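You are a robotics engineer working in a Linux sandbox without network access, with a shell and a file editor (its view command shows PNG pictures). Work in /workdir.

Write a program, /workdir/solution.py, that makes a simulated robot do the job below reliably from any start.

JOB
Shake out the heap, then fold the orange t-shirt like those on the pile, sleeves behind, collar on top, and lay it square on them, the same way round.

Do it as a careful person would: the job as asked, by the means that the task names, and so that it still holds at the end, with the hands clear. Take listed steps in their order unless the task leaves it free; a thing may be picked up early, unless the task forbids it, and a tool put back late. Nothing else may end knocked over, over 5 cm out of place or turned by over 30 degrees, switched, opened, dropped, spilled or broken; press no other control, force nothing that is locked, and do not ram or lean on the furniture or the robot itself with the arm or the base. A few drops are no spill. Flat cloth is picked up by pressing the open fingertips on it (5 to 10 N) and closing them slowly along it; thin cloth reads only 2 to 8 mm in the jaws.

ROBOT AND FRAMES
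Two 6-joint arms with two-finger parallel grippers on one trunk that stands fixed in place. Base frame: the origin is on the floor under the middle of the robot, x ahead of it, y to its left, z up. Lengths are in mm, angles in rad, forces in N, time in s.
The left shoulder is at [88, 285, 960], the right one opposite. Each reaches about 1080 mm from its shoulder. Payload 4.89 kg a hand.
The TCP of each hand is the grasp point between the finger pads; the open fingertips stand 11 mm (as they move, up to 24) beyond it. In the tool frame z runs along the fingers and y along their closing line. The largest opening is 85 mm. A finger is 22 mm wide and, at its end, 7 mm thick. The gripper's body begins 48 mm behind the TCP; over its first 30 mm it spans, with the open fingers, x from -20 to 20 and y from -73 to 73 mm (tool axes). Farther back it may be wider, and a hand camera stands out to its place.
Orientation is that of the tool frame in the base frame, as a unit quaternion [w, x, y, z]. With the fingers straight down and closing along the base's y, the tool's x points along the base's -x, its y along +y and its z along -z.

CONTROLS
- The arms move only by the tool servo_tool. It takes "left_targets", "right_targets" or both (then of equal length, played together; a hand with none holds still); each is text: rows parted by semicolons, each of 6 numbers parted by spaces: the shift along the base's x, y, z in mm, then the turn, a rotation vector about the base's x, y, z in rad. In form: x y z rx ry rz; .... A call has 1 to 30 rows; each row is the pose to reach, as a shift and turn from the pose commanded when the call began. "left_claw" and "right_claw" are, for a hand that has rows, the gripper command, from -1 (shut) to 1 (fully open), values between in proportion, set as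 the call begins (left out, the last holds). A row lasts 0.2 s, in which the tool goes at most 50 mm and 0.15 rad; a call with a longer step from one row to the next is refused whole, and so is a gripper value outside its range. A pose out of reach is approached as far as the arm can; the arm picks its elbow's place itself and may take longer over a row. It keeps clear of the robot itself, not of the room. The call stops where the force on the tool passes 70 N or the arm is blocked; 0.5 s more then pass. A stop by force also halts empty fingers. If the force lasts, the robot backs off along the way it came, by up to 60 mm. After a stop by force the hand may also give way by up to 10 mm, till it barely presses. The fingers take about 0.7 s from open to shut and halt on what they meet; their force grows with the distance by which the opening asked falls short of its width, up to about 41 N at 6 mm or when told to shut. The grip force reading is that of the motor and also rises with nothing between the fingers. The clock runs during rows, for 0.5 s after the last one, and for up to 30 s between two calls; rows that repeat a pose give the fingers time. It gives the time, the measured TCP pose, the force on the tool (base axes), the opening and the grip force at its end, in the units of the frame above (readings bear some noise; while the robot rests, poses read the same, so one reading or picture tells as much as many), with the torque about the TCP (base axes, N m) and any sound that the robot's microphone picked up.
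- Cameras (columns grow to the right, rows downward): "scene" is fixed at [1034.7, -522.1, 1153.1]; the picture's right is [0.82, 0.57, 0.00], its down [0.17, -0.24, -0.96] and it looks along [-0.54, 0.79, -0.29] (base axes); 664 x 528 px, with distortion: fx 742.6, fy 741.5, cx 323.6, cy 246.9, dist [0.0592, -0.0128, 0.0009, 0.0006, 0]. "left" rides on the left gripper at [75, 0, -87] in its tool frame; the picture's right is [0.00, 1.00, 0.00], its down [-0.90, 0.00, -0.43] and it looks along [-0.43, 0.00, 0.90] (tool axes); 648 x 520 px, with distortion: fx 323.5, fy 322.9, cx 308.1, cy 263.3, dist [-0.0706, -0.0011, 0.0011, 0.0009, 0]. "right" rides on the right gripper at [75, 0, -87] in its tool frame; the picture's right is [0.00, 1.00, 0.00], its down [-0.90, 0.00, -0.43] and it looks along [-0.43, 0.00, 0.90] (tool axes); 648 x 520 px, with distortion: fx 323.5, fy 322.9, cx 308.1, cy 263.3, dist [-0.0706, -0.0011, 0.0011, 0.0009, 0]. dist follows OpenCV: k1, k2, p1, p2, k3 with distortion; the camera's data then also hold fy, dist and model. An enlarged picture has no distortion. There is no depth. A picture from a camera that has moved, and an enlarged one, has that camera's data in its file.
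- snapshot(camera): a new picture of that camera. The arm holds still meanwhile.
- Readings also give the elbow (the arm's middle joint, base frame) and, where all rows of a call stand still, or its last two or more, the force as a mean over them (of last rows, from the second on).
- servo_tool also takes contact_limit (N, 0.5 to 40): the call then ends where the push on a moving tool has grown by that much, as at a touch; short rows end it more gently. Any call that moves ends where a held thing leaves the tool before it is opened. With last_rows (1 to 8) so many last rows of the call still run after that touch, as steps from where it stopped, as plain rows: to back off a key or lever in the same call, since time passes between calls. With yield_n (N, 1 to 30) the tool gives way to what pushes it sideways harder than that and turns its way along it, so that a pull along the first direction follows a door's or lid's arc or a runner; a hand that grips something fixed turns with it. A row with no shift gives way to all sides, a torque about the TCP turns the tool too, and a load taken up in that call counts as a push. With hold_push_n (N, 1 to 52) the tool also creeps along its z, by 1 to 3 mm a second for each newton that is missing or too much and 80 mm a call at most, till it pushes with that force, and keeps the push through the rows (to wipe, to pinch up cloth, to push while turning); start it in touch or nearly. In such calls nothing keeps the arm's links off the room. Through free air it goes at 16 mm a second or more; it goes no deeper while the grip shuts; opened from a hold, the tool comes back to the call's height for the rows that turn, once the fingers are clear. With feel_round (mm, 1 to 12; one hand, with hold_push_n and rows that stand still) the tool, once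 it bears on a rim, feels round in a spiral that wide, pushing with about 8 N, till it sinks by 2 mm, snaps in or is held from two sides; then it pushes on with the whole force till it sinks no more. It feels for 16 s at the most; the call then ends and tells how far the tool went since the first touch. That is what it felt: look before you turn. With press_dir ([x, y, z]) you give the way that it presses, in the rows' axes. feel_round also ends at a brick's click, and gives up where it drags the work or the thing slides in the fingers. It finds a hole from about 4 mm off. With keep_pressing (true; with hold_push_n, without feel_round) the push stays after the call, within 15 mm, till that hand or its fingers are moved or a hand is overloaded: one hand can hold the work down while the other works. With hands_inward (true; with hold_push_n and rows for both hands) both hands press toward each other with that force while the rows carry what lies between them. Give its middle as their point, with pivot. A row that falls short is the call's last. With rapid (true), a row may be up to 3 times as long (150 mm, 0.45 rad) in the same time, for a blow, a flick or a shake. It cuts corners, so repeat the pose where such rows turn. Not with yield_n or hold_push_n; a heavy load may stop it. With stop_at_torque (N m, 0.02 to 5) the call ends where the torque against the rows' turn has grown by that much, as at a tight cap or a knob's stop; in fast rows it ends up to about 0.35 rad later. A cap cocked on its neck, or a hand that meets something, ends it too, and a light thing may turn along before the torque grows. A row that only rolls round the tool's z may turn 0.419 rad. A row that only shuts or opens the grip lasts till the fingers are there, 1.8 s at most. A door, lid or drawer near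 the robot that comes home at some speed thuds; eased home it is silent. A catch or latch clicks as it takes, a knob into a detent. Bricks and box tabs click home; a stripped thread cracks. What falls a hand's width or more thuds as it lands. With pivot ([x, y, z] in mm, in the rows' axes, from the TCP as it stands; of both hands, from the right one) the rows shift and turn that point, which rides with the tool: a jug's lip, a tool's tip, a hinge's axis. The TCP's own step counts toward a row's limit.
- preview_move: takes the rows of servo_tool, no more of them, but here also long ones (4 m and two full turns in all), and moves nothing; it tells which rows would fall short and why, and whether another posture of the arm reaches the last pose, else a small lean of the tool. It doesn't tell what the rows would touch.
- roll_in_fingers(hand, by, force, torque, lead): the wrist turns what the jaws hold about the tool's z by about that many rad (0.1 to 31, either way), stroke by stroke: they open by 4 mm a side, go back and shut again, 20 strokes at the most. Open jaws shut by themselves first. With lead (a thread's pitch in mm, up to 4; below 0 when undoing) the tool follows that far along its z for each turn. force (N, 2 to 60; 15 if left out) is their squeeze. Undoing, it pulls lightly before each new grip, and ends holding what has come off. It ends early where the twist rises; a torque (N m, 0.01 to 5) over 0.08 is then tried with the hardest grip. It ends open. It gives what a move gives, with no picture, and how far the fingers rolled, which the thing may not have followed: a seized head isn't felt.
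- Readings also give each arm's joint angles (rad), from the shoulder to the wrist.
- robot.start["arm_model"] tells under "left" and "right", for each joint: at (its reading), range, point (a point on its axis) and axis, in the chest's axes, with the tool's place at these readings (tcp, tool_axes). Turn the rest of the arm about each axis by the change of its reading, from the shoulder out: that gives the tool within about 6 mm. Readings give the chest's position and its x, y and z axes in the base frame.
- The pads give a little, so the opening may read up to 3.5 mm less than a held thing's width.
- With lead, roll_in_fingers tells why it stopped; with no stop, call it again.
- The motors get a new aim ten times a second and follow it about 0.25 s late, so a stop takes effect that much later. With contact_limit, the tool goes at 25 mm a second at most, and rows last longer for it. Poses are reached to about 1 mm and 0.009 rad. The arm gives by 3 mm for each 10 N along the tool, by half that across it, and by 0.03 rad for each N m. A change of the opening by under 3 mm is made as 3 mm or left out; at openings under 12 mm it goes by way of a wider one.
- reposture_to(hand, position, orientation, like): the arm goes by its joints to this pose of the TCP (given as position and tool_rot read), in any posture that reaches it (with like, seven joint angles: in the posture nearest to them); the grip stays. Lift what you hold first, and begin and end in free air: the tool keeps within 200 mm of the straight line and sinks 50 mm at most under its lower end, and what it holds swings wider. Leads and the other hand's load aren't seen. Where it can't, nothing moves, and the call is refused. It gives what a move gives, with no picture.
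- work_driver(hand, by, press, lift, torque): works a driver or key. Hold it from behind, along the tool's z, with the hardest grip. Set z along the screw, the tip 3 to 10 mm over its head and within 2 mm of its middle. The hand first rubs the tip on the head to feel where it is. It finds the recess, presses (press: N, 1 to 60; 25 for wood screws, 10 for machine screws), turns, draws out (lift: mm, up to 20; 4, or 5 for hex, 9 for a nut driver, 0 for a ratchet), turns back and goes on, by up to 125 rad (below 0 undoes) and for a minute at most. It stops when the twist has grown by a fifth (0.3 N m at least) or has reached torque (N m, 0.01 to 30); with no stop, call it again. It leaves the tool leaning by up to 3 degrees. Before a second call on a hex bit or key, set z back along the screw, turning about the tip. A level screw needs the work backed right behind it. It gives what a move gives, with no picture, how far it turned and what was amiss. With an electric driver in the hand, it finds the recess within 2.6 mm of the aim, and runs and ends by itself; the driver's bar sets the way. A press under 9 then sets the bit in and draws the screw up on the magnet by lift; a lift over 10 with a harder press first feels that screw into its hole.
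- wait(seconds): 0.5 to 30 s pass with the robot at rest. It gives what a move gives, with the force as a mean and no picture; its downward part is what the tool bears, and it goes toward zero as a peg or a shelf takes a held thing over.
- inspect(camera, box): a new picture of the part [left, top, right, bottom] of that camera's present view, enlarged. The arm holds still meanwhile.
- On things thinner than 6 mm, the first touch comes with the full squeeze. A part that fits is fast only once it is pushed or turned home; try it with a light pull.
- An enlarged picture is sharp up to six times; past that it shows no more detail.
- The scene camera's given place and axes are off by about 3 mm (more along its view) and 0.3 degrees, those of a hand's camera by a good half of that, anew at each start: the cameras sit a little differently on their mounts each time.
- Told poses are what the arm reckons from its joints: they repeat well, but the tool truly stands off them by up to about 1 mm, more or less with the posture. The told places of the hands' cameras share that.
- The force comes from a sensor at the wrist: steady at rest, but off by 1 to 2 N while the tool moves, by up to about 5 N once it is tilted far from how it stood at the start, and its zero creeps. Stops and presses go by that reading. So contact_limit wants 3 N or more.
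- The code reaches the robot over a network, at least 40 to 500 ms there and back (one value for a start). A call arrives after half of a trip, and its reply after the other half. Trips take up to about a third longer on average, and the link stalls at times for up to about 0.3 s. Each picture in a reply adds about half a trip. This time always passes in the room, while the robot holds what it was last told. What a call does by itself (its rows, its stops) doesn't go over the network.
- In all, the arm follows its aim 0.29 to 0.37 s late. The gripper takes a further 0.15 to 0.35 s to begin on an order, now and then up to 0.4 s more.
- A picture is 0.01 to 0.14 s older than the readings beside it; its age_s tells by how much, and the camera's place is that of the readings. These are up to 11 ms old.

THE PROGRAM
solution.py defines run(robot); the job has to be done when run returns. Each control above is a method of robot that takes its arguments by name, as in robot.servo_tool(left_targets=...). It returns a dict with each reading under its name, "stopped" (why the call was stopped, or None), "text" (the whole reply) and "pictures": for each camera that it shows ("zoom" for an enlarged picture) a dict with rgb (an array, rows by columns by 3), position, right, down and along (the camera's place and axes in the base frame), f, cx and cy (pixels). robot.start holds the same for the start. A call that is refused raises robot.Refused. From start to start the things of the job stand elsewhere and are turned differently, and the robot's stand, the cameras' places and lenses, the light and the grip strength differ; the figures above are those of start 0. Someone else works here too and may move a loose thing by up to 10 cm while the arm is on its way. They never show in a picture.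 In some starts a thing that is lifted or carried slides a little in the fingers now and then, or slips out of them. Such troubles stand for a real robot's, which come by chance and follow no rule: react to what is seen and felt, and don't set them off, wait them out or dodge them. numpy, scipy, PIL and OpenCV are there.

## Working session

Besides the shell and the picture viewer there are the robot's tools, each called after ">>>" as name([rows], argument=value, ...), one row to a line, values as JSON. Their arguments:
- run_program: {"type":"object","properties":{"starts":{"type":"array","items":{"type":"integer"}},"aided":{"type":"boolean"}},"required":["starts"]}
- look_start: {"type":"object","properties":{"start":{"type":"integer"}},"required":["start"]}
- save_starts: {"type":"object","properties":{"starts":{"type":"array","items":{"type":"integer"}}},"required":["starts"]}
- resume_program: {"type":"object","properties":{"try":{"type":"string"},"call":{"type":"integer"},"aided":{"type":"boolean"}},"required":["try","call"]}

Start 0 reads:
time_s: 0.0
left_position: [529.6, 380.3, 995.5]
left_tool_rot: [0.0, 0.0, 1.0, 0.0]
left_contact_force: [0.0, 0.0, 0.0]
left_ft_torque: [0.0, 0.0, 0.0]
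left_grip_width: 85.2
left_grasp_force: 0.0
left_joint angles: [-0.204, -0.028, 0.0, 1.983, 1.955, 1.571, -0.204]
left_elbow: [50.0, 411.0, 1384.9]
right_position: [545.7, -125.8, 1075.4]
right_tool_rot: [0.0, -0.001, 1.0, 0.001]
right_contact_force: [0.0, 0.0, 0.0]
right_ft_torque: [0.0, 0.0, 0.0]
right_grip_width: 85.2
right_grasp_force: 0.1
right_joint angles: [0.305, 0.152, 0.0, 1.58, 1.733, 1.569, 0.304]
right_elbow: [119.0, -394.0, 1380.0]
chest position: [0.1, -0.1, 959.9]
chest axes: [[1.0, 0.0, 0.0], [0.0, 1.0, 0.0], [0.0, 0.0, 1.0]]
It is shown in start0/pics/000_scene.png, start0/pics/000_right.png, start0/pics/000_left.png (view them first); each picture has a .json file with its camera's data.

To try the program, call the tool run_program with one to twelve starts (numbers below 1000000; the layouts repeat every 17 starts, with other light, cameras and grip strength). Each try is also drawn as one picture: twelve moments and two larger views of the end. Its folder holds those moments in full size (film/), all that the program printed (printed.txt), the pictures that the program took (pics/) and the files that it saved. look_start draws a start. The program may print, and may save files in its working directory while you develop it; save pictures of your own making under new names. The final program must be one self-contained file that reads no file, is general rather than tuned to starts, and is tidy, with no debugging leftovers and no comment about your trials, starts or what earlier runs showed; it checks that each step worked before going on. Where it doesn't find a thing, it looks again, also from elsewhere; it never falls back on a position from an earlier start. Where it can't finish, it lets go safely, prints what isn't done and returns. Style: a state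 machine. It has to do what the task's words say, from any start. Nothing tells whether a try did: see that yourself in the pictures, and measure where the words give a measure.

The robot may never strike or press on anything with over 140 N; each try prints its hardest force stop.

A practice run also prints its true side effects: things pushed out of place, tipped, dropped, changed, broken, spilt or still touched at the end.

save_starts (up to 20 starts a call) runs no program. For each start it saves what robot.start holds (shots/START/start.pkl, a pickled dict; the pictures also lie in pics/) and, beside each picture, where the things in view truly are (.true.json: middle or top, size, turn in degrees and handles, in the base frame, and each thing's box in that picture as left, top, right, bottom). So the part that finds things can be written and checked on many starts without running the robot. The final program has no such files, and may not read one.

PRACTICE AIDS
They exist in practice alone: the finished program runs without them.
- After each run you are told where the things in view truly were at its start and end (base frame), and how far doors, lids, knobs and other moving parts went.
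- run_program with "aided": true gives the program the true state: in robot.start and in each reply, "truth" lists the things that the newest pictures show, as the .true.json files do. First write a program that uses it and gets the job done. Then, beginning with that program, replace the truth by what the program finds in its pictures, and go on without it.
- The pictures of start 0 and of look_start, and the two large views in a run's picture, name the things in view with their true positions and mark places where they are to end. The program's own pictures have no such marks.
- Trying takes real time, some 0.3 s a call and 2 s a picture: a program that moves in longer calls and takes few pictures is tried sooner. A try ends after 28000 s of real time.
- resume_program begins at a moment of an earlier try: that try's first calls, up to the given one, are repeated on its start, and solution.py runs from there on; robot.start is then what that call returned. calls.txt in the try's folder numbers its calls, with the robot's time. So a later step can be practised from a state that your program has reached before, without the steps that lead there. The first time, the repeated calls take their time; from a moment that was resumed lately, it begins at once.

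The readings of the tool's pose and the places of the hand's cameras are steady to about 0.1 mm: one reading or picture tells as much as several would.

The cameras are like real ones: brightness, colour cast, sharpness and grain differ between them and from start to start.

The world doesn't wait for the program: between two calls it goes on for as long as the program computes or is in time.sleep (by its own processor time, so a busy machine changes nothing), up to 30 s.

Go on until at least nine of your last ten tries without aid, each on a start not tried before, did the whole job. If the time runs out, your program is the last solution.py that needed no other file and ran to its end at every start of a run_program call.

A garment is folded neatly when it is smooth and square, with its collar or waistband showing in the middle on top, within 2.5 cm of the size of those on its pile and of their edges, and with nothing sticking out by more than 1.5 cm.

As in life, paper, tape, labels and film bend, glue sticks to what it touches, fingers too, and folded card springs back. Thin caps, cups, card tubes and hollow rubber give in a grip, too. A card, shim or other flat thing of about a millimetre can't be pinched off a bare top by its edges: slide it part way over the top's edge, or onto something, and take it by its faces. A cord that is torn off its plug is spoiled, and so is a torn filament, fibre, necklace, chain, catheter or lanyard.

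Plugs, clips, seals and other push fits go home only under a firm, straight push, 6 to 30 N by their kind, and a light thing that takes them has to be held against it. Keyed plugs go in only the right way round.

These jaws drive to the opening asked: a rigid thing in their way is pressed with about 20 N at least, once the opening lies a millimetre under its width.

```bash
cd /workdir; ls -laR . | head -50; cat start0/pics/*.json; nproc; free -g; python3 -c "import sys, numpy, scipy, cv2; print(sys.version, numpy.__version__, scipy.__version__, cv2.__version__)"; pip list 2>/dev/null
```

```text
.:
total 16
drwxr-xr-x  4 agent agent 4096 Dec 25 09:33 .
drwxr-xr-x 22 root  root  4096 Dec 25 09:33 ..
drwxr-xr-x  2 agent agent 4096 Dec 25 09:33 pics
drwxr-xr-x  3 agent agent 4096 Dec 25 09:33 start0

./pics:
total 8
drwxr-xr-x 2 agent agent 4096 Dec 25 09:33 .
drwxr-xr-x 4 agent agent 4096 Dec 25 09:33 ..

./start0:
total 12
drwxr-xr-x 3 agent agent 4096 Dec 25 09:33 .
drwxr-xr-x 4 agent agent 4096 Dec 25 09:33 ..
drwxr-xr-x 2 agent agent 4096 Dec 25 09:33 pics

./start0/pics:
total 1344
drwxr-xr-x 2 agent agent   4096 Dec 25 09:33 .
drwxr-xr-x 3 agent agent   4096 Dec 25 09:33 ..
-rw-r--r-- 1 agent agent    274 Jan  1  1970 000_left.json
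-rw-r--r-- 1 agent agent 447008 Jan  1  1970 000_left.png
-rw-r--r-- 1 agent agent    272 Jan  1  1970 000_right.json
-rw-r--r-- 1 agent agent 383314 Jan  1  1970 000_right.png
-rw-r--r-- 1 agent agent    274 Jan  1  1970 000_scene.json
-rw-r--r-- 1 agent agent 516102 Jan  1  1970 000_scene.png
{"position": [454.7, 380.8, 1082.6], "right": [-0.0006, 1.0, -0.0004], "down": [0.9026, 0.0007, 0.4305], "along": [0.4305, -0.0001, -0.9026], "f": 323.5, "cx": 308.1, "cy": 263.3, "fy": 322.9, "dist": [-0.0706, -0.0011, 0.0011, 0.0009, 0], "model": "radial", "age_s": 0.092}{"position": [471.7, -126.1, 1162.4], "right": [-0.0021, 1.0, 0.0012], "down": [0.9023, 0.0014, 0.4312], "along": [0.4312, 0.002, -0.9023], "f": 323.5, "cx": 308.1, "cy": 263.3, "fy": 322.9, "dist": [-0.0706, -0.0011, 0.0011, 0.0009, 0], "model": "radial", "age_s": 0.114}{"position": [1034.7, -522.1, 1153.1], "right": [0.8233, 0.5676, 0.0], "down": [0.1667, -0.2417, -0.9559], "along": [-0.5426, 0.787, -0.2936], "f": 742.6, "cx": 323.6, "cy": 246.9, "fy": 741.5, "dist": [0.0592, -0.0128, 0.0009, 0.0006, 0], "model": "radial", "age_s": 0.105}2
               total        used        free      shared  buff/cache   available
Mem:               3           0           3           0           0           3
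Swap:              0           0           0
3.13.15 (main, Aug  5 2026, 12:25:43) [GCC 15.3.0] 2.3.5 1.16.1 4.12.0
```

View /workdir/start0/pics/000_scene.png

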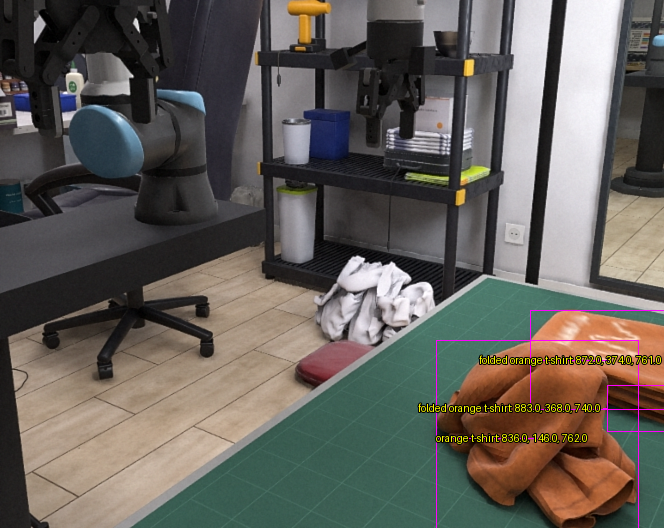

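View /workdir/start0/pics/000_right.png

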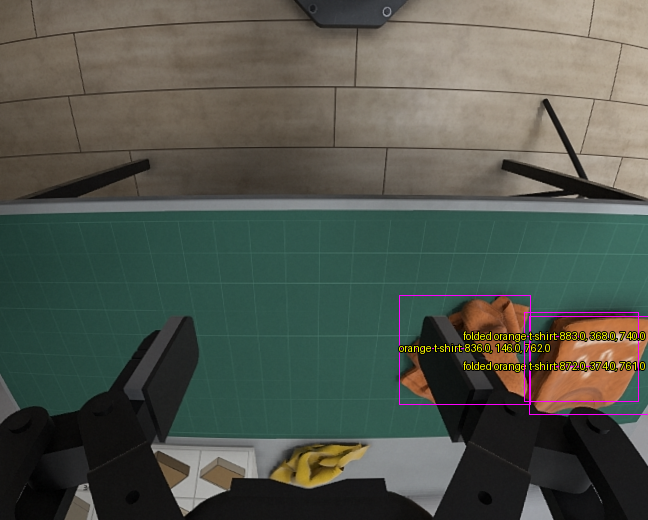

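View /workdir/start0/pics/000_left.png

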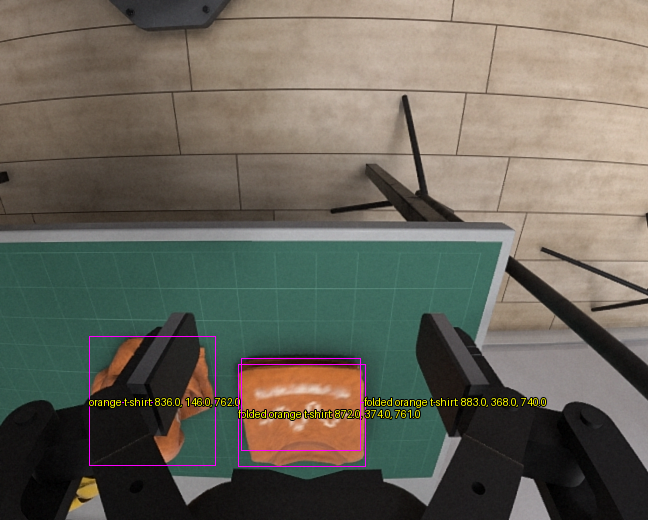

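>>> save_starts(starts=[0,1,2,3,4,5,6,7,8,9,10,11,12,13,14,15,16])

```text
shots/0: start.pkl, pics/000_scene.true.json, pics/000_right.true.json, pics/000_left.true.json
shots/1: start.pkl, pics/000_scene.true.json, pics/000_right.true.json, pics/000_left.true.json
shots/2: start.pkl, pics/000_scene.true.json, pics/000_right.true.json, pics/000_left.true.json
shots/3: start.pkl, pics/000_scene.true.json, pics/000_right.true.json, pics/000_left.true.json
shots/4: start.pkl, pics/000_scene.true.json, pics/000_right.true.json, pics/000_left.true.json
shots/5: start.pkl, pics/000_scene.true.json, pics/000_right.true.json, pics/000_left.true.json
shots/6: start.pkl, pics/000_scene.true.json, pics/000_right.true.json, pics/000_left.true.json
shots/7: start.pkl, pics/000_scene.true.json, pics/000_right.true.json, pics/000_left.true.json
shots/8: start.pkl, pics/000_scene.true.json, pics/000_right.true.json, pics/000_left.true.json
shots/9: start.pkl, pics/000_scene.true.json, pics/000_right.true.json, pics/000_left.true.json
shots/10: start.pkl, pics/000_scene.true.json, pics/000_right.true.json, pics/000_left.true.json
shots/11: start.pkl, pics/000_scene.true.json, pics/000_right.true.json, pics/000_left.true.json
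shots/12: start.pkl, pics/000_scene.true.json, pics/000_right.true.json, pics/000_left.true.json
shots/13: start.pkl, pics/000_scene.true.json, pics/000_right.true.json, pics/000_left.true.json
shots/14: start.pkl, pics/000_scene.true.json, pics/000_right.true.json, pics/000_left.true.json
shots/15: start.pkl, pics/000_scene.true.json, pics/000_right.true.json, pics/000_left.true.json
shots/16: start.pkl, pics/000_scene.true.json, pics/000_right.true.json, pics/000_left.true.json
```

```bash
cd /workdir; ls shots/0/pics; cat shots/0/pics/*.true.json; python3 -c "
import pickle, numpy as np
s=pickle.load(open('shots/0/start.pkl','rb'))
for k,v in s.items():
    if k=='pictures':
        for c,p in v.items(): print(c,{a:(b if a!='rgb' else b.shape) for a,b in p.items()})
    else: print(k,':',v)
"; python3 -m pip list 2>/dev/null; which gcc g++ cc clang; python3 -c "help('modules')" 2>/dev/null | tail -80
```

```text
000_left.json
000_left.png
000_left.true.json
000_right.json
000_right.png
000_right.true.json
000_scene.json
000_scene.png
000_scene.true.json
{"time_s": 0.0, "things": [{"name": "orange t-shirt", "centre": [836.0, 146.0, 762.0], "corners": [[752.0, 234.0, 733.0], [729.0, 182.0, 734.0], [899.0, 35.0, 738.0], [940.0, 115.0, 732.0]], "top_z": 841.0, "own_corners": [[758.0, 130.0, 731.0], [829.0, 148.0, 731.0], [898.0, 55.0, 731.0], [771.0, 214.0, 731.0]], "lies_open": 0.2, "neck": [922.0, 134.0, 735.0], "box": [89, 336, 215, 465]}, {"name": "folded orange t-shirt", "centre": [872.0, 374.0, 761.0], "size": [189.0, 229.0, 21.0], "yaw": -88.0, "tilt": 0, "foot_top_z": [751.0, 772.0], "box": [238, 364, 365, 466]}, {"name": "folded orange t-shirt", "centre": [883.0, 368.0, 740.0], "size": [189.0, 229.0, 21.0], "yaw": -91.0, "tilt": 0, "foot_top_z": [728.0, 752.0],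 "box": [241, 358, 360, 450]}]}{"time_s": 0.0, "things": [{"name": "orange t-shirt", "centre": [836.0, 146.0, 762.0], "corners": [[752.0, 234.0, 733.0], [729.0, 182.0, 734.0], [899.0, 35.0, 738.0], [940.0, 115.0, 732.0]], "top_z": 841.0, "own_corners": [[758.0, 130.0, 731.0], [829.0, 148.0, 731.0], [898.0, 55.0, 731.0], [771.0, 214.0, 731.0]], "lies_open": 0.2, "neck": [922.0, 134.0, 735.0], "box": [399, 295, 530, 404]}, {"name": "folded orange t-shirt", "centre": [872.0, 374.0, 761.0], "size": [189.0, 229.0, 21.0], "yaw": -88.0, "tilt": 0, "foot_top_z": [751.0, 772.0], "box": [529, 316, 653, 414]}, {"name": "folded orange t-shirt", "centre": [883.0, 368.0, 740.0], "size": [189.0, 229.0, 21.0], "yaw": -91.0, "tilt": 0, "foot_top_z": [728.0, 752.0], "box": [524, 312, 638, 401]}]}{"time_s": 0.0, "things": [{"name": "orange t-shirt", "centre": [836.0, 146.0, 762.0], "corners": [[752.0, 234.0, 733.0], [729.0, 182.0, 734.0], [899.0, 35.0, 738.0], [940.0, 115.0, 732.0]], "top_z": 841.0, "own_corners": [[758.0, 130.0, 731.0], [829.0, 148.0, 731.0], [898.0, 55.0, 731.0], [771.0, 214.0, 731.0]], "lies_open": 0.2, "neck": [922.0, 134.0, 735.0], "box": [436, 340, 638, 531]}, {"name": "folded orange t-shirt", "centre": [872.0, 374.0, 761.0], "size": [189.0, 229.0, 21.0], "yaw": -88.0, "tilt": 0, "foot_top_z": [751.0, 772.0], "box": [530, 310, 686, 409]}, {"name": "folded orange t-shirt", "centre": [883.0, 368.0, 740.0], "size": [189.0, 229.0, 21.0], "yaw": -91.0, "tilt": 0, "foot_top_z": [728.0, 752.0], "box": [607, 385, 686, 431]}]}stopped : None
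text : time_s: 0.0
left_position: [529.6, 380.3, 995.5]
left_tool_rot: [0.0, 0.0, 1.0, 0.0]
left_contact_force: [0.0, 0.0, 0.0]
left_ft_torque: [0.0, 0.0, 0.0]
left_grip_width: 85.2
left_grasp_force: 0.0
left_joint angles: [-0.204, -0.028, 0.0, 1.983, 1.955, 1.571, -0.204]
left_elbow: [50.0, 411.0, 1384.9]
right_position: [545.7, -125.8, 1075.4]
right_tool_rot: [0.0, -0.001, 1.0, 0.001]
right_contact_force: [0.0, 0.0, 0.0]
right_ft_torque: [0.0, 0.0, 0.0]
right_grip_width: 85.2
right_grasp_force: 0.1
right_joint angles: [0.305, 0.152, 0.0, 1.58, 1.733, 1.569, 0.304]
right_elbow: [119.0, -394.0, 1380.0]
chest position: [0.1, -0.1, 959.9]
chest axes: [[1.0, 0.0, 0.0], [0.0, 1.0, 0.0], [0.0, 0.0, 1.0]]
time_s : 0.0
left_position : [529.6, 380.3, 995.5]
left_tool_rot : [0.0, 0.0, 1.0, 0.0]
left_contact_force : [0.0, 0.0, 0.0]
left_ft_torque : [0.0, 0.0, 0.0]
left_grip_width : 85.2
left_grasp_force : 0.0
left_joint angles : [-0.204, -0.028, 0.0, 1.983, 1.955, 1.571, -0.204]
left_elbow : [50.0, 411.0, 1384.9]
right_position : [545.7, -125.8, 1075.4]
right_tool_rot : [0.0, -0.001, 1.0, 0.001]
right_contact_force : [0.0, 0.0, 0.0]
right_ft_torque : [0.0, 0.0, 0.0]
right_grip_width : 85.2
right_grasp_force : 0.1
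right_joint angles : [0.305, 0.152, 0.0, 1.58, 1.733, 1.569, 0.304]
right_elbow : [119.0, -394.0, 1380.0]
chest position : [0.1, -0.1, 959.9]
chest axes : [[1.0, 0.0, 0.0], [0.0, 1.0, 0.0], [0.0, 0.0, 1.0]]
scene {'position': array([1034.7, -522.1, 1153.1]), 'right': array([0.8233, 0.5676, 0.    ]), 'down': array([ 0.1667, -0.2417, -0.9559]), 'along': array([-0.5426,  0.787 , -0.2936]), 'f': 742.6, 'cx': 323.6, 'cy': 246.9, 'fy': 741.5, 'dist': array([ 0.0592, -0.0128,  0.0009,  0.0006,  0.    ]), 'model': 'radial', 'age_s': 0.105, 'rgb': (528, 664, 3)}
right {'position': array([ 471.7, -126.1, 1162.4]), 'right': array([-0.0021,  1.    ,  0.0012]), 'down': array([0.9023, 0.0014, 0.4312]), 'along': array([ 0.4312,  0.002 , -0.9023]), 'f': 323.5, 'cx': 308.1, 'cy': 263.3, 'fy': 322.9, 'dist': array([-0.0706, -0.0011,  0.0011,  0.0009,  0.    ]), 'model': 'radial', 'age_s': 0.114, 'rgb': (520, 648, 3)}
left {'position': array([ 454.7,  380.8, 1082.6]), 'right': array([-6.e-04,  1.e+00, -4.e-04]), 'down': array([9.026e-01, 7.000e-04, 4.305e-01]), 'along': array([ 4.305e-01, -1.000e-04, -9.026e-01]), 'f': 323.5, 'cx': 308.1, 'cy': 263.3, 'fy': 322.9, 'dist': array([-0.0706, -0.0011,  0.0011,  0.0009,  0.    ]), 'model': 'radial', 'age_s': 0.092, 'rgb': (520, 648, 3)}
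arm_model : {'left': {'at': [-0.20403, -0.02723, 0.0, 1.98304, 1.95547, 1.5708, -0.20438], 'range': [[-2.96706, 2.96706], [-1.65806, 1.95477], [0.0, 0.0], [0.03491, 2.86234], [-1.15192, 4.76475], [-2.96706, 2.96706], [-3.05433, 3.05433]], 'point': [[60.0, 420.0, 0.0], [88.0, 284.9, 0.0], [88.0, 284.9, 0.0], [50.1, 410.8, 424.8], [405.9, 484.4, 277.6], [431.6, 360.0, 277.6], [529.5, 380.3, 177.6]], 'axis': [[0.0, 0.0, -1.0], [-0.2026, 0.9793, 0.0], [0.0, 0.0, 0.0], [-0.2026, 0.9793, 0.0], [0.2026, -0.9793, 0.0], [0.9793, 0.2026, -0.0002], [0.0002, 0.0001, 1.0]], 'slides': [False, False, False, False, False, False, False], 'tcp': [529.5, 380.3, 35.6], 'tool_axes': [[-1.0, 0.0003, 0.0002], [0.0003, 1.0, -0.0001], [-0.0002, -0.0001, -1.0]]}, 'right': {'at': [0.30578, 0.15237, 0.0, 1.579, 1.73241, 1.5694, 0.30456], 'range': [[-2.96706, 2.96706], [-1.65806, 1.95477], [0.0, 0.0], [0.03491, 2.86234], [-1.15192, 4.76475], [-2.96706, 2.96706], [-3.05433, 3.05433]], 'point': [[60.0, -420.0, 0.0], [18.5, -288.4, 0.0], [18.5, -288.4, 0.0], [119.4, -393.9, 420.1], [488.4, -277.4, 357.4], [450.2, -156.3, 357.4], [545.6, -126.0, 257.5]], 'axis': [[0.0, 0.0, 1.0], [-0.3011, 0.9536, 0.0], [0.0, 0.0, 0.0], [-0.3011, 0.9536, 0.0], [0.3011, -0.9536, 0.0], [-0.9536, -0.3011, -0.0009], [0.0004, 0.0016, -1.0]], 'slides': [False, False, False, False, False, False, False], 'tcp': [545.6, -125.8, 115.4], 'tool_axes': [[-1.0, -0.0013, -0.0004], [-0.0013, 1.0, 0.0016], [0.0004, 0.0016, -1.0]]}}
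__future__          _string             fileinput           resource
__hello__           _strptime           fnmatch             rlcompleter
__phello__          _struct             fractions           robot_link
_abc                _suggestions        fsspec              runpy
_aix_support        _symtable           ftplib              sched
_android_support    _sysconfig          functools           scipy
_apple_support      _sysconfigdata__linux_x86_64-linux-gnu gc                  secrets
_ast                _testbuffer         genericpath         select
_asyncio            _testcapi           getopt              selectors
_bisect             _testclinic         getpass             shelve
_blake2             _testclinic_limited gettext             shlex
_bz2                _testexternalinspection glfw                shutil
_codecs             _testimportmultiple glob                signal
_codecs_cn          _testinternalcapi   graphlib            site
_codecs_hk          _testlimitedcapi    grp                 smtplib
_codecs_iso2022     _testmultiphase     gzip                socket
_codecs_jp          _testsinglephase    hashlib             socketserver
_codecs_kr          _thread             heapq               sqlite3
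_codecs_tw          _threading_local    hmac                sre_compile
_collections        _tokenize           html                sre_constants
_collections_abc    _tracemalloc        http                sre_parse
_colorize           _typing             idlelib             ssl
_compat_pickle      _uuid               imaplib             stat
_compression        _warnings           importlib           statistics
_contextvars        _weakref            importlib_resources string
_csv                _weakrefset         inspect             stringprep
_ctypes             _xxtestfuzz         io                  struct
_ctypes_test        _zoneinfo           ipaddress           subprocess
_curses             abc                 itertools           symtable
_curses_panel       absl                json                sys
_datetime           antigravity         keyword             sysconfig
_dbm                argparse            linecache           syslog
_decimal            array               locale              tabnanny
_elementtree        ast                 logging             tarfile
_functools          asyncio             lzma                tempfile
_gdbm               atexit              mailbox             termios
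_hashlib            base64              marshal             test
_heapq              bdb                 math                textwrap
_imp                binascii            mimetypes           this
_interpchannels     bisect              mmap                threading
_interpqueues       builtins            modulefinder        time
_interpreters       bz2                 mujoco              timeit
_io                 cProfile            multiprocessing     tkinter
_ios_support        calendar            netrc               token
_json               cmath               ntpath              tokenize
_locale             cmd                 nturl2path          tomllib
_lsprof             code                numbers             trace
_lzma               codecs              numpy               traceback
_markupbase         codeop              opcode              tracemalloc
_md5                collections         operator            tty
_multibytecodec     colorsys            optparse            turtle
_multiprocessing    compileall          os                  turtledemo
_opcode             concurrent          pathlib             types
_opcode_metadata    configparser        pdb                 typing
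_operator           contextlib          pickle              typing_extensions
_osx_support        contextvars         pickletools         unicodedata
_pickle             copy                pkgutil             unittest
_posixshmem         copyreg             platform            urllib
_posixsubprocess    csv                 plistlib            uuid
_py_abc             ctypes              poplib              venv
_pydatetime         curses              posix               warnings
_pydecimal          cv2                 posixpath           wave
_pyio               dataclasses         pprint              weakref
_pylong             datetime            profile             webbrowser
_pyrepl             dbm                 pstats              wsgiref
_queue              decimal             pty                 xml
_random             difflib             pwd                 xmlrpc
_sha1               dis                 py_compile          xxlimited
_sha2               doctest             pyclbr              xxlimited_35
_sha3               email               pydoc               xxsubtype
_signal             encodings           pydoc_data          zipapp
_sitebuiltins       ensurepip           pyexpat             zipfile
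_socket             enum                queue               zipimport
_sqlite3            errno               quopri              zipp
_sre                etils               random              zlib
_ssl                faulthandler        re                  zoneinfo

Enter any module name to get more help.  Or, type "modules spam" to search
for modules whose name or summary contain the string "spam".
which: no gcc in (/usr/local/sbin:/usr/local/bin:/usr/sbin:/usr/bin:/sbin:/bin)
which: no g++ in (/usr/local/sbin:/usr/local/bin:/usr/sbin:/usr/bin:/sbin:/bin)
which: no cc in (/usr/local/sbin:/usr/local/bin:/usr/sbin:/usr/bin:/sbin:/bin)
which: no clang in (/usr/local/sbin:/usr/local/bin:/usr/sbin:/usr/bin:/sbin:/bin)
```

```bash
cd /workdir; mkdir -p tmp; cat > tmp/mont.py <<'E'
import pickle, numpy as np, cv2, json
for cam in ['scene','left','right']:
    ims=[]
    for i in range(17):
        s=pickle.load(open(f'shots/{i}/start.pkl','rb'))
        im=cv2.resize(s['pictures'][cam]['rgb'],(400,320),interpolation=cv2.INTER_AREA)[:,:,::-1].copy()
        cv2.putText(im,str(i),(5,25),0,1,(0,255,255),2)
        ims.append(im)
    while len(ims)<20: ims.append(np.zeros_like(ims[0]))
    cv2.imwrite(f'tmp/m_{cam}.png',np.vstack([np.hstack(ims[r*5:r*5+5]) for r in range(4)]))
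for i in range(17):
    s=pickle.load(open(f'shots/{i}/start.pkl','rb'))
    print(i,s['left_position'],s['right_position'],s['chest position'],s['pictures']['scene']['position'],s['pictures']['scene']['along'],s['pictures']['scene']['f'],s['pictures']['left']['f'],s['pictures']['left']['rgb'].shape)
    seen={}
    for c in ['scene','left','right']:
        for t in json.load(open(f'shots/{i}/pics/000_{c}.true.json')):
            t=dict(t); t.pop('box',None)
            seen[json.dumps(t)]=1
    for k in seen: print('    ',k)
E
python3 tmp/mont.py
```

```text
0 [529.6, 380.3, 995.5] [545.7, -125.8, 1075.4] [0.1, -0.1, 959.9] [1034.7 -522.1 1153.1] [-0.5426  0.787  -0.2936] 742.6 323.5 (520, 648, 3)Traceback (most recent call last):
  File "/workdir/tmp/mont.py", line 17, in <module>
    t=dict(t); t.pop('box',None)
ValueError: dictionary update sequence element #0 has length 1; 2 is required
```

```bash
cd /workdir; sed -i "s/true.json')):/true.json'))['things']:/" tmp/mont.py; python3 tmp/mont.py
```

```text
0 [529.6, 380.3, 995.5] [545.7, -125.8, 1075.4] [0.1, -0.1, 959.9] [1034.7 -522.1 1153.1] [-0.5426  0.787  -0.2936] 742.6 323.5 (520, 648, 3)
     {"name": "orange t-shirt", "centre": [836.0, 146.0, 762.0], "corners": [[752.0, 234.0, 733.0], [729.0, 182.0, 734.0], [899.0, 35.0, 738.0], [940.0, 115.0, 732.0]], "top_z": 841.0, "own_corners": [[758.0, 130.0, 731.0], [829.0, 148.0, 731.0], [898.0, 55.0, 731.0], [771.0, 214.0, 731.0]], "lies_open": 0.2, "neck": [922.0, 134.0, 735.0]}
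     {"name": "folded orange t-shirt", "centre": [872.0, 374.0, 761.0], "size": [189.0, 229.0, 21.0], "yaw": -88.0, "tilt": 0, "foot_top_z": [751.0, 772.0]}
     {"name": "folded orange t-shirt", "centre": [883.0, 368.0, 740.0], "size": [189.0, 229.0, 21.0], "yaw": -91.0, "tilt": 0, "foot_top_z": [728.0, 752.0]}
1 [450.9, 431.6, 1004.5] [556.7, -65.1, 1091.2] [0.0, -0.0, 960.0] [ 977.9 -471.  1182.1] [-0.4598  0.8337 -0.306 ] 742.6 323.5 (520, 648, 3)
     {"name": "orange t-shirt", "centre": [843.0, 281.0, 762.0], "corners": [[819.0, 401.0, 733.0], [772.0, 369.0, 734.0], [837.0, 154.0, 738.0], [914.0, 200.0, 732.0]], "top_z": 841.0, "own_corners": [[769.0, 310.0, 731.0], [838.0, 287.0, 731.0], [847.0, 171.0, 731.0], [825.0, 374.0, 731.0]], "lies_open": 0.2, "neck": [909.0, 225.0, 735.0]}
2 [464.9, 384.7, 1002.6] [545.8, -126.0, 1089.3] [0.2, 0.0, 960.0] [ 965.5  800.2 1128.7] [-0.5011 -0.8264 -0.2567] 742.6 323.5 (520, 648, 3)
     {"name": "orange t-shirt", "centre": [774.0, 120.0, 762.0], "corners": [[730.0, 234.0, 733.0], [689.0, 195.0, 734.0], [791.0, -6.0, 738.0], [859.0, 52.0, 732.0]], "top_z": 841.0, "own_corners": [[696.0, 136.0, 731.0], [769.0, 125.0, 731.0], [797.0, 12.0, 731.0], [740.0, 209.0, 731.0]], "lies_open": 0.21, "neck": [850.0, 77.0, 735.0]}
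     {"name": "folded orange t-shirt", "centre": [807.0, 433.0, 761.0], "size": [189.0, 229.0, 21.0], "yaw": -72.0, "tilt": 0, "foot_top_z": [751.0, 772.0]}
     {"name": "folded orange t-shirt", "centre": [821.0, 433.0, 740.0], "size": [189.0, 229.0, 21.0], "yaw": -75.0, "tilt": 0, "foot_top_z": [728.0, 752.0]}
3 [531.2, 581.2, 1071.9] [560.8, -17.5, 1040.3] [0.2, 0.0, 959.9] [1392.4  -43.7 1152.5] [-0.9014  0.3106 -0.3016] 742.6 323.5 (520, 648, 3)
     {"name": "orange t-shirt", "centre": [828.0, 271.0, 762.0], "corners": [[720.0, 215.0, 733.0], [764.0, 178.0, 734.0], [952.0, 302.0, 738.0], [886.0, 363.0, 732.0]], "top_z": 841.0, "own_corners": [[822.0, 192.0, 731.0], [824.0, 265.0, 731.0], [933.0, 306.0, 731.0], [744.0, 228.0, 731.0]], "lies_open": 0.21, "neck": [863.0, 351.0, 735.0]}
     {"name": "folded orange t-shirt", "centre": [552.0, 276.0, 761.0], "size": [189.0, 229.0, 21.0], "yaw": 0.0, "tilt": 0, "foot_top_z": [751.0, 772.0]}
     {"name": "folded orange t-shirt", "centre": [561.0, 286.0, 740.0], "size": [189.0, 229.0, 21.0], "yaw": -2.0, "tilt": 0, "foot_top_z": [728.0, 752.0]}
4 [580.7, 467.1, 1001.8] [540.1, -150.4, 1059.0] [-0.2, -0.0, 959.9] [  59.4  653.7 1095.5] [ 0.7592 -0.6281 -0.1706] 742.6 323.5 (520, 648, 3)
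     {"name": "orange t-shirt", "centre": [825.0, 194.0, 762.0], "corners": [[784.0, 309.0, 733.0], [742.0, 271.0, 734.0], [839.0, 68.0, 738.0], [909.0, 124.0, 732.0]], "top_z": 841.0, "own_corners": [[748.0, 212.0, 731.0], [820.0, 199.0, 731.0], [846.0, 86.0, 731.0], [794.0, 283.0, 731.0]], "lies_open": 0.21, "neck": [900.0, 149.0, 735.0]}
     {"name": "folded orange t-shirt", "centre": [898.0, 483.0, 761.0], "size": [189.0, 229.0, 21.0], "yaw": -65.0, "tilt": 0, "foot_top_z": [751.0, 772.0]}
     {"name": "folded orange t-shirt", "centre": [910.0, 478.0, 740.0], "size": [189.0, 229.0, 21.0], "yaw": -67.0, "tilt": 0, "foot_top_z": [728.0, 752.0]}
5 [592.1, 306.8, 1038.0] [553.7, -89.0, 1029.2] [-0.1, 0.0, 959.9] [1053.7  689.9 1101.2] [-0.5686 -0.7827 -0.253 ] 742.6 323.5 (520, 648, 3)
     {"name": "orange t-shirt", "centre": [792.0, 167.0, 762.0], "corners": [[734.0, 274.0, 733.0], [698.0, 229.0, 734.0], [825.0, 44.0, 738.0], [885.0, 111.0, 732.0]], "top_z": 841.0, "own_corners": [[713.0, 172.0, 731.0], [786.0, 171.0, 731.0], [829.0, 63.0, 731.0], [747.0, 250.0, 731.0]], "lies_open": 0.21, "neck": [873.0, 134.0, 735.0]}
     {"name": "folded orange t-shirt", "centre": [861.0, 427.0, 761.0], "size": [189.0, 229.0, 21.0], "yaw": -86.0, "tilt": 0, "foot_top_z": [751.0, 772.0]}
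     {"name": "folded orange t-shirt", "centre": [875.0, 422.0, 740.0], "size": [189.0, 229.0, 21.0], "yaw": -88.0, "tilt": 0, "foot_top_z": [728.0, 752.0]}
6 [431.0, 412.8, 1081.6] [559.9, -25.5, 1014.6] [0.0, -0.0, 960.0] [1374.4  -21.5 1058.8] [-0.9436  0.2744 -0.1851] 742.6 323.5 (520, 648, 3)
     {"name": "orange t-shirt", "centre": [834.0, 276.0, 762.0], "corners": [[744.0, 194.0, 733.0], [796.0, 170.0, 734.0], [946.0, 337.0, 738.0], [867.0, 380.0, 732.0]], "top_z": 841.0, "own_corners": [[848.0, 198.0, 731.0], [832.0, 269.0, 731.0], [927.0, 336.0, 731.0], [764.0, 213.0, 731.0]], "lies_open": 0.21, "neck": [848.0, 362.0, 735.0]}
     {"name": "folded orange t-shirt", "centre": [527.0, 359.0, 761.0], "size": [189.0, 229.0, 21.0], "yaw": 10.0, "tilt": 0, "foot_top_z": [751.0, 772.0]}
     {"name": "folded orange t-shirt", "centre": [527.0, 373.0, 740.0], "size": [189.0, 229.0, 21.0], "yaw": 7.0, "tilt": 0, "foot_top_z": [728.0, 752.0]}
7 [627.0, 477.6, 1065.0] [558.3, -35.2, 1060.6] [-0.1, 0.2, 959.9] [1181.4 -352.9 1167.7] [-0.6674  0.6773 -0.3096] 742.6 323.5 (520, 648, 3)
     {"name": "orange t-shirt", "centre": [826.0, 234.0, 762.0], "corners": [[754.0, 333.0, 733.0], [724.0, 284.0, 734.0], [875.0, 117.0, 738.0], [926.0, 191.0, 732.0]], "top_z": 841.0, "own_corners": [[747.0, 229.0, 731.0], [819.0, 238.0, 731.0], [876.0, 136.0, 731.0], [770.0, 311.0, 731.0]], "lies_open": 0.21, "neck": [910.0, 212.0, 735.0]}
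     {"name": "folded orange t-shirt", "centre": [854.0, 571.0, 761.0], "size": [189.0, 229.0, 21.0], "yaw": -122.0, "tilt": 0, "foot_top_z": [751.0, 772.0]}
     {"name": "folded orange t-shirt", "centre": [856.0, 564.0, 740.0], "size": [189.0, 229.0, 21.0], "yaw": -125.0, "tilt": 0, "foot_top_z": [728.0, 752.0]}
8 [692.7, 359.0, 999.9] [535.6, -165.4, 1035.4] [-0.0, -0.0, 959.9] [ 956.2 -584.6 1144.1] [-0.4498  0.8428 -0.2955] 742.6 323.5 (520, 648, 3)
     {"name": "orange t-shirt", "centre": [796.0, 36.0, 762.0], "corners": [[743.0, 146.0, 733.0], [705.0, 103.0, 734.0], [822.0, -89.0, 738.0], [885.0, -26.0, 732.0]], "top_z": 841.0, "own_corners": [[717.0, 45.0, 731.0], [790.0, 40.0, 731.0], [827.0, -70.0, 731.0], [755.0, 121.0, 731.0]], "lies_open": 0.2, "neck": [874.0, -2.0, 735.0]}
     {"name": "folded orange t-shirt", "centre": [889.0, 365.0, 761.0], "size": [189.0, 229.0, 21.0], "yaw": -80.0, "tilt": 0, "foot_top_z": [751.0, 772.0]}
     {"name": "folded orange t-shirt", "centre": [902.0, 366.0, 740.0], "size": [189.0, 229.0, 21.0], "yaw": -83.0, "tilt": 0, "foot_top_z": [728.0, 752.0]}
9 [588.5, 349.1, 996.7] [546.7, -123.3, 1068.8] [0.0, -0.2, 959.7] [  75.2  491.  1145. ] [ 0.8015 -0.5481 -0.2392] 742.6 323.5 (520, 648, 3)
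     {"name": "orange t-shirt", "centre": [863.0, 207.0, 762.0], "corners": [[838.0, 327.0, 733.0], [791.0, 294.0, 734.0], [860.0, 80.0, 738.0], [937.0, 127.0, 732.0]], "top_z": 841.0, "own_corners": [[789.0, 235.0, 731.0], [859.0, 213.0, 731.0], [869.0, 97.0, 731.0], [844.0, 300.0, 731.0]], "lies_open": 0.21, "neck": [931.0, 153.0, 735.0]}
     {"name": "folded orange t-shirt", "centre": [788.0, 544.0, 761.0], "size": [189.0, 229.0, 21.0], "yaw": -87.0, "tilt": 0, "foot_top_z": [751.0, 772.0]}
     {"name": "folded orange t-shirt", "centre": [799.0, 538.0, 740.0], "size": [189.0, 229.0, 21.0], "yaw": -90.0, "tilt": 0, "foot_top_z": [728.0, 752.0]}
10 [534.1, 444.3, 1101.3] [546.9, -124.1, 1041.5] [-0.1, 0.1, 960.0] [ 952.8 -578.4 1188. ] [-0.3822  0.8806 -0.2801] 742.6 323.5 (520, 648, 3)
     {"name": "orange t-shirt", "centre": [834.0, 241.0, 762.0], "corners": [[769.0, 344.0, 733.0], [736.0, 297.0, 734.0], [876.0, 121.0, 738.0], [931.0, 192.0, 732.0]], "top_z": 841.0, "own_corners": [[755.0, 241.0, 731.0], [828.0, 245.0, 731.0], [879.0, 140.0, 731.0], [784.0, 321.0, 731.0]], "lies_open": 0.2, "neck": [917.0, 214.0, 735.0]}
11 [547.0, 356.7, 1039.3] [585.8, -133.7, 1042.8] [0.2, -0.2, 959.9] [ 981.9 -568.5 1049.3] [-0.4532  0.8806 -0.1387] 742.6 323.5 (520, 648, 3)
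     {"name": "orange t-shirt", "centre": [825.0, 198.0, 762.0], "corners": [[736.0, 281.0, 733.0], [716.0, 228.0, 734.0], [895.0, 91.0, 738.0], [931.0, 174.0, 732.0]], "top_z": 841.0, "own_corners": [[748.0, 178.0, 731.0], [818.0, 200.0, 731.0], [893.0, 111.0, 731.0], [756.0, 262.0, 731.0]], "lies_open": 0.21, "neck": [912.0, 192.0, 735.0]}
     {"name": "folded orange t-shirt", "centre": [869.0, 441.0, 761.0], "size": [189.0, 229.0, 21.0], "yaw": -65.0, "tilt": 0, "foot_top_z": [751.0, 772.0]}
12 [576.9, 308.1, 1040.3] [601.7, -171.9, 1024.4] [-0.0, -0.1, 960.2] [1102.3 -515.6 1135.8] [-0.6234  0.7335 -0.2708] 742.6 323.5 (520, 648, 3)
     {"name": "orange t-shirt", "centre": [814.0, 114.0, 762.0], "corners": [[773.0, 229.0, 733.0], [731.0, 190.0, 734.0], [829.0, -12.0, 738.0], [898.0, 45.0, 732.0]], "top_z": 841.0, "own_corners": [[737.0, 131.0, 731.0], [809.0, 119.0, 731.0], [835.0, 6.0, 731.0], [782.0, 203.0, 731.0]], "lies_open": 0.2, "neck": [889.0, 69.0, 735.0]}
     {"name": "folded orange t-shirt", "centre": [752.0, 379.0, 761.0], "size": [189.0, 229.0, 21.0], "yaw": -98.0, "tilt": 0, "foot_top_z": [751.0, 772.0]}
     {"name": "folded orange t-shirt", "centre": [761.0, 364.0, 740.0], "size": [189.0, 229.0, 21.0], "yaw": -101.0, "tilt": 0, "foot_top_z": [728.0, 752.0]}
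13 [582.1, 343.9, 1086.3] [623.5, -126.7, 1030.5] [0.2, 0.1, 960.0] [1206.4  627.2 1229. ] [-0.6866 -0.587  -0.4289] 742.6 323.5 (520, 648, 3)
     {"name": "orange t-shirt", "centre": [850.0, 177.0, 762.0], "corners": [[776.0, 275.0, 733.0], [747.0, 225.0, 734.0], [900.0, 61.0, 738.0], [950.0, 136.0, 732.0]], "top_z": 841.0, "own_corners": [[771.0, 171.0, 731.0], [843.0, 181.0, 731.0], [902.0, 80.0, 731.0], [793.0, 253.0, 731.0]], "lies_open": 0.2, "neck": [934.0, 157.0, 735.0]}
14 [572.5, 551.5, 1044.1] [558.8, -40.7, 1002.8] [0.1, -0.1, 960.2] [ 135.4  792.2 1060.9] [ 0.6889 -0.7114 -0.1387] 742.6 323.5 (520, 648, 3)
     {"name": "orange t-shirt", "centre": [845.0, 297.0, 762.0], "corners": [[789.0, 405.0, 733.0], [753.0, 361.0, 734.0], [875.0, 173.0, 738.0], [937.0, 238.0, 732.0]], "top_z": 841.0, "own_corners": [[766.0, 304.0, 731.0], [839.0, 301.0, 731.0], [880.0, 192.0, 731.0], [802.0, 381.0, 731.0]], "lies_open": 0.21, "neck": [925.0, 262.0, 735.0]}
     {"name": "folded orange t-shirt", "centre": [784.0, 580.0, 761.0], "size": [189.0, 229.0, 21.0], "yaw": -85.0, "tilt": 0, "foot_top_z": [751.0, 772.0]}
     {"name": "folded orange t-shirt", "centre": [798.0, 576.0, 740.0], "size": [189.0, 229.0, 21.0], "yaw": -88.0, "tilt": 0, "foot_top_z": [728.0, 752.0]}
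15 [645.1, 441.9, 1010.6] [555.8, -69.7, 1073.4] [-0.1, 0.1, 960.1] [ 361.4 -488.2 1110.6] [ 0.4299  0.8785 -0.2083] 742.6 323.5 (520, 648, 3)
     {"name": "orange t-shirt", "centre": [824.0, 155.0, 762.0], "corners": [[733.0, 236.0, 733.0], [714.0, 182.0, 734.0], [896.0, 50.0, 738.0], [930.0, 133.0, 732.0]], "top_z": 841.0, "own_corners": [[748.0, 133.0, 731.0], [817.0, 157.0, 731.0], [894.0, 69.0, 731.0], [753.0, 218.0, 731.0]], "lies_open": 0.2, "neck": [911.0, 151.0, 735.0]}
     {"name": "folded orange t-shirt", "centre": [850.0, 516.0, 761.0], "size": [189.0, 229.0, 21.0], "yaw": -76.0, "tilt": 0, "foot_top_z": [751.0, 772.0]}
     {"name": "folded orange t-shirt", "centre": [863.0, 518.0, 740.0], "size": [189.0, 229.0, 21.0], "yaw": -78.0, "tilt": 0, "foot_top_z": [728.0, 752.0]}
16 [539.3, 323.5, 1043.2] [546.6, -123.2, 1074.5] [-0.2, 0.1, 959.9] [ 912.1 -539.5 1239.8] [-0.377   0.8486 -0.3711] 742.6 323.5 (520, 648, 3)
     {"name": "orange t-shirt", "centre": [765.0, 200.0, 762.0], "corners": [[740.0, 320.0, 733.0], [693.0, 288.0, 734.0], [760.0, 73.0, 738.0], [837.0, 120.0, 732.0]], "top_z": 841.0, "own_corners": [[690.0, 228.0, 731.0], [760.0, 206.0, 731.0], [770.0, 90.0, 731.0], [746.0, 293.0, 731.0]], "lies_open": 0.2, "neck": [832.0, 145.0, 735.0]}
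     {"name": "folded orange t-shirt", "centre": [772.0, 463.0, 761.0], "size": [189.0, 229.0, 21.0], "yaw": -72.0, "tilt": 0, "foot_top_z": [751.0, 772.0]}
     {"name": "folded orange t-shirt", "centre": [785.0, 463.0, 740.0], "size": [189.0, 229.0, 21.0], "yaw": -74.0, "tilt": 0, "foot_top_z": [728.0, 752.0]}
```

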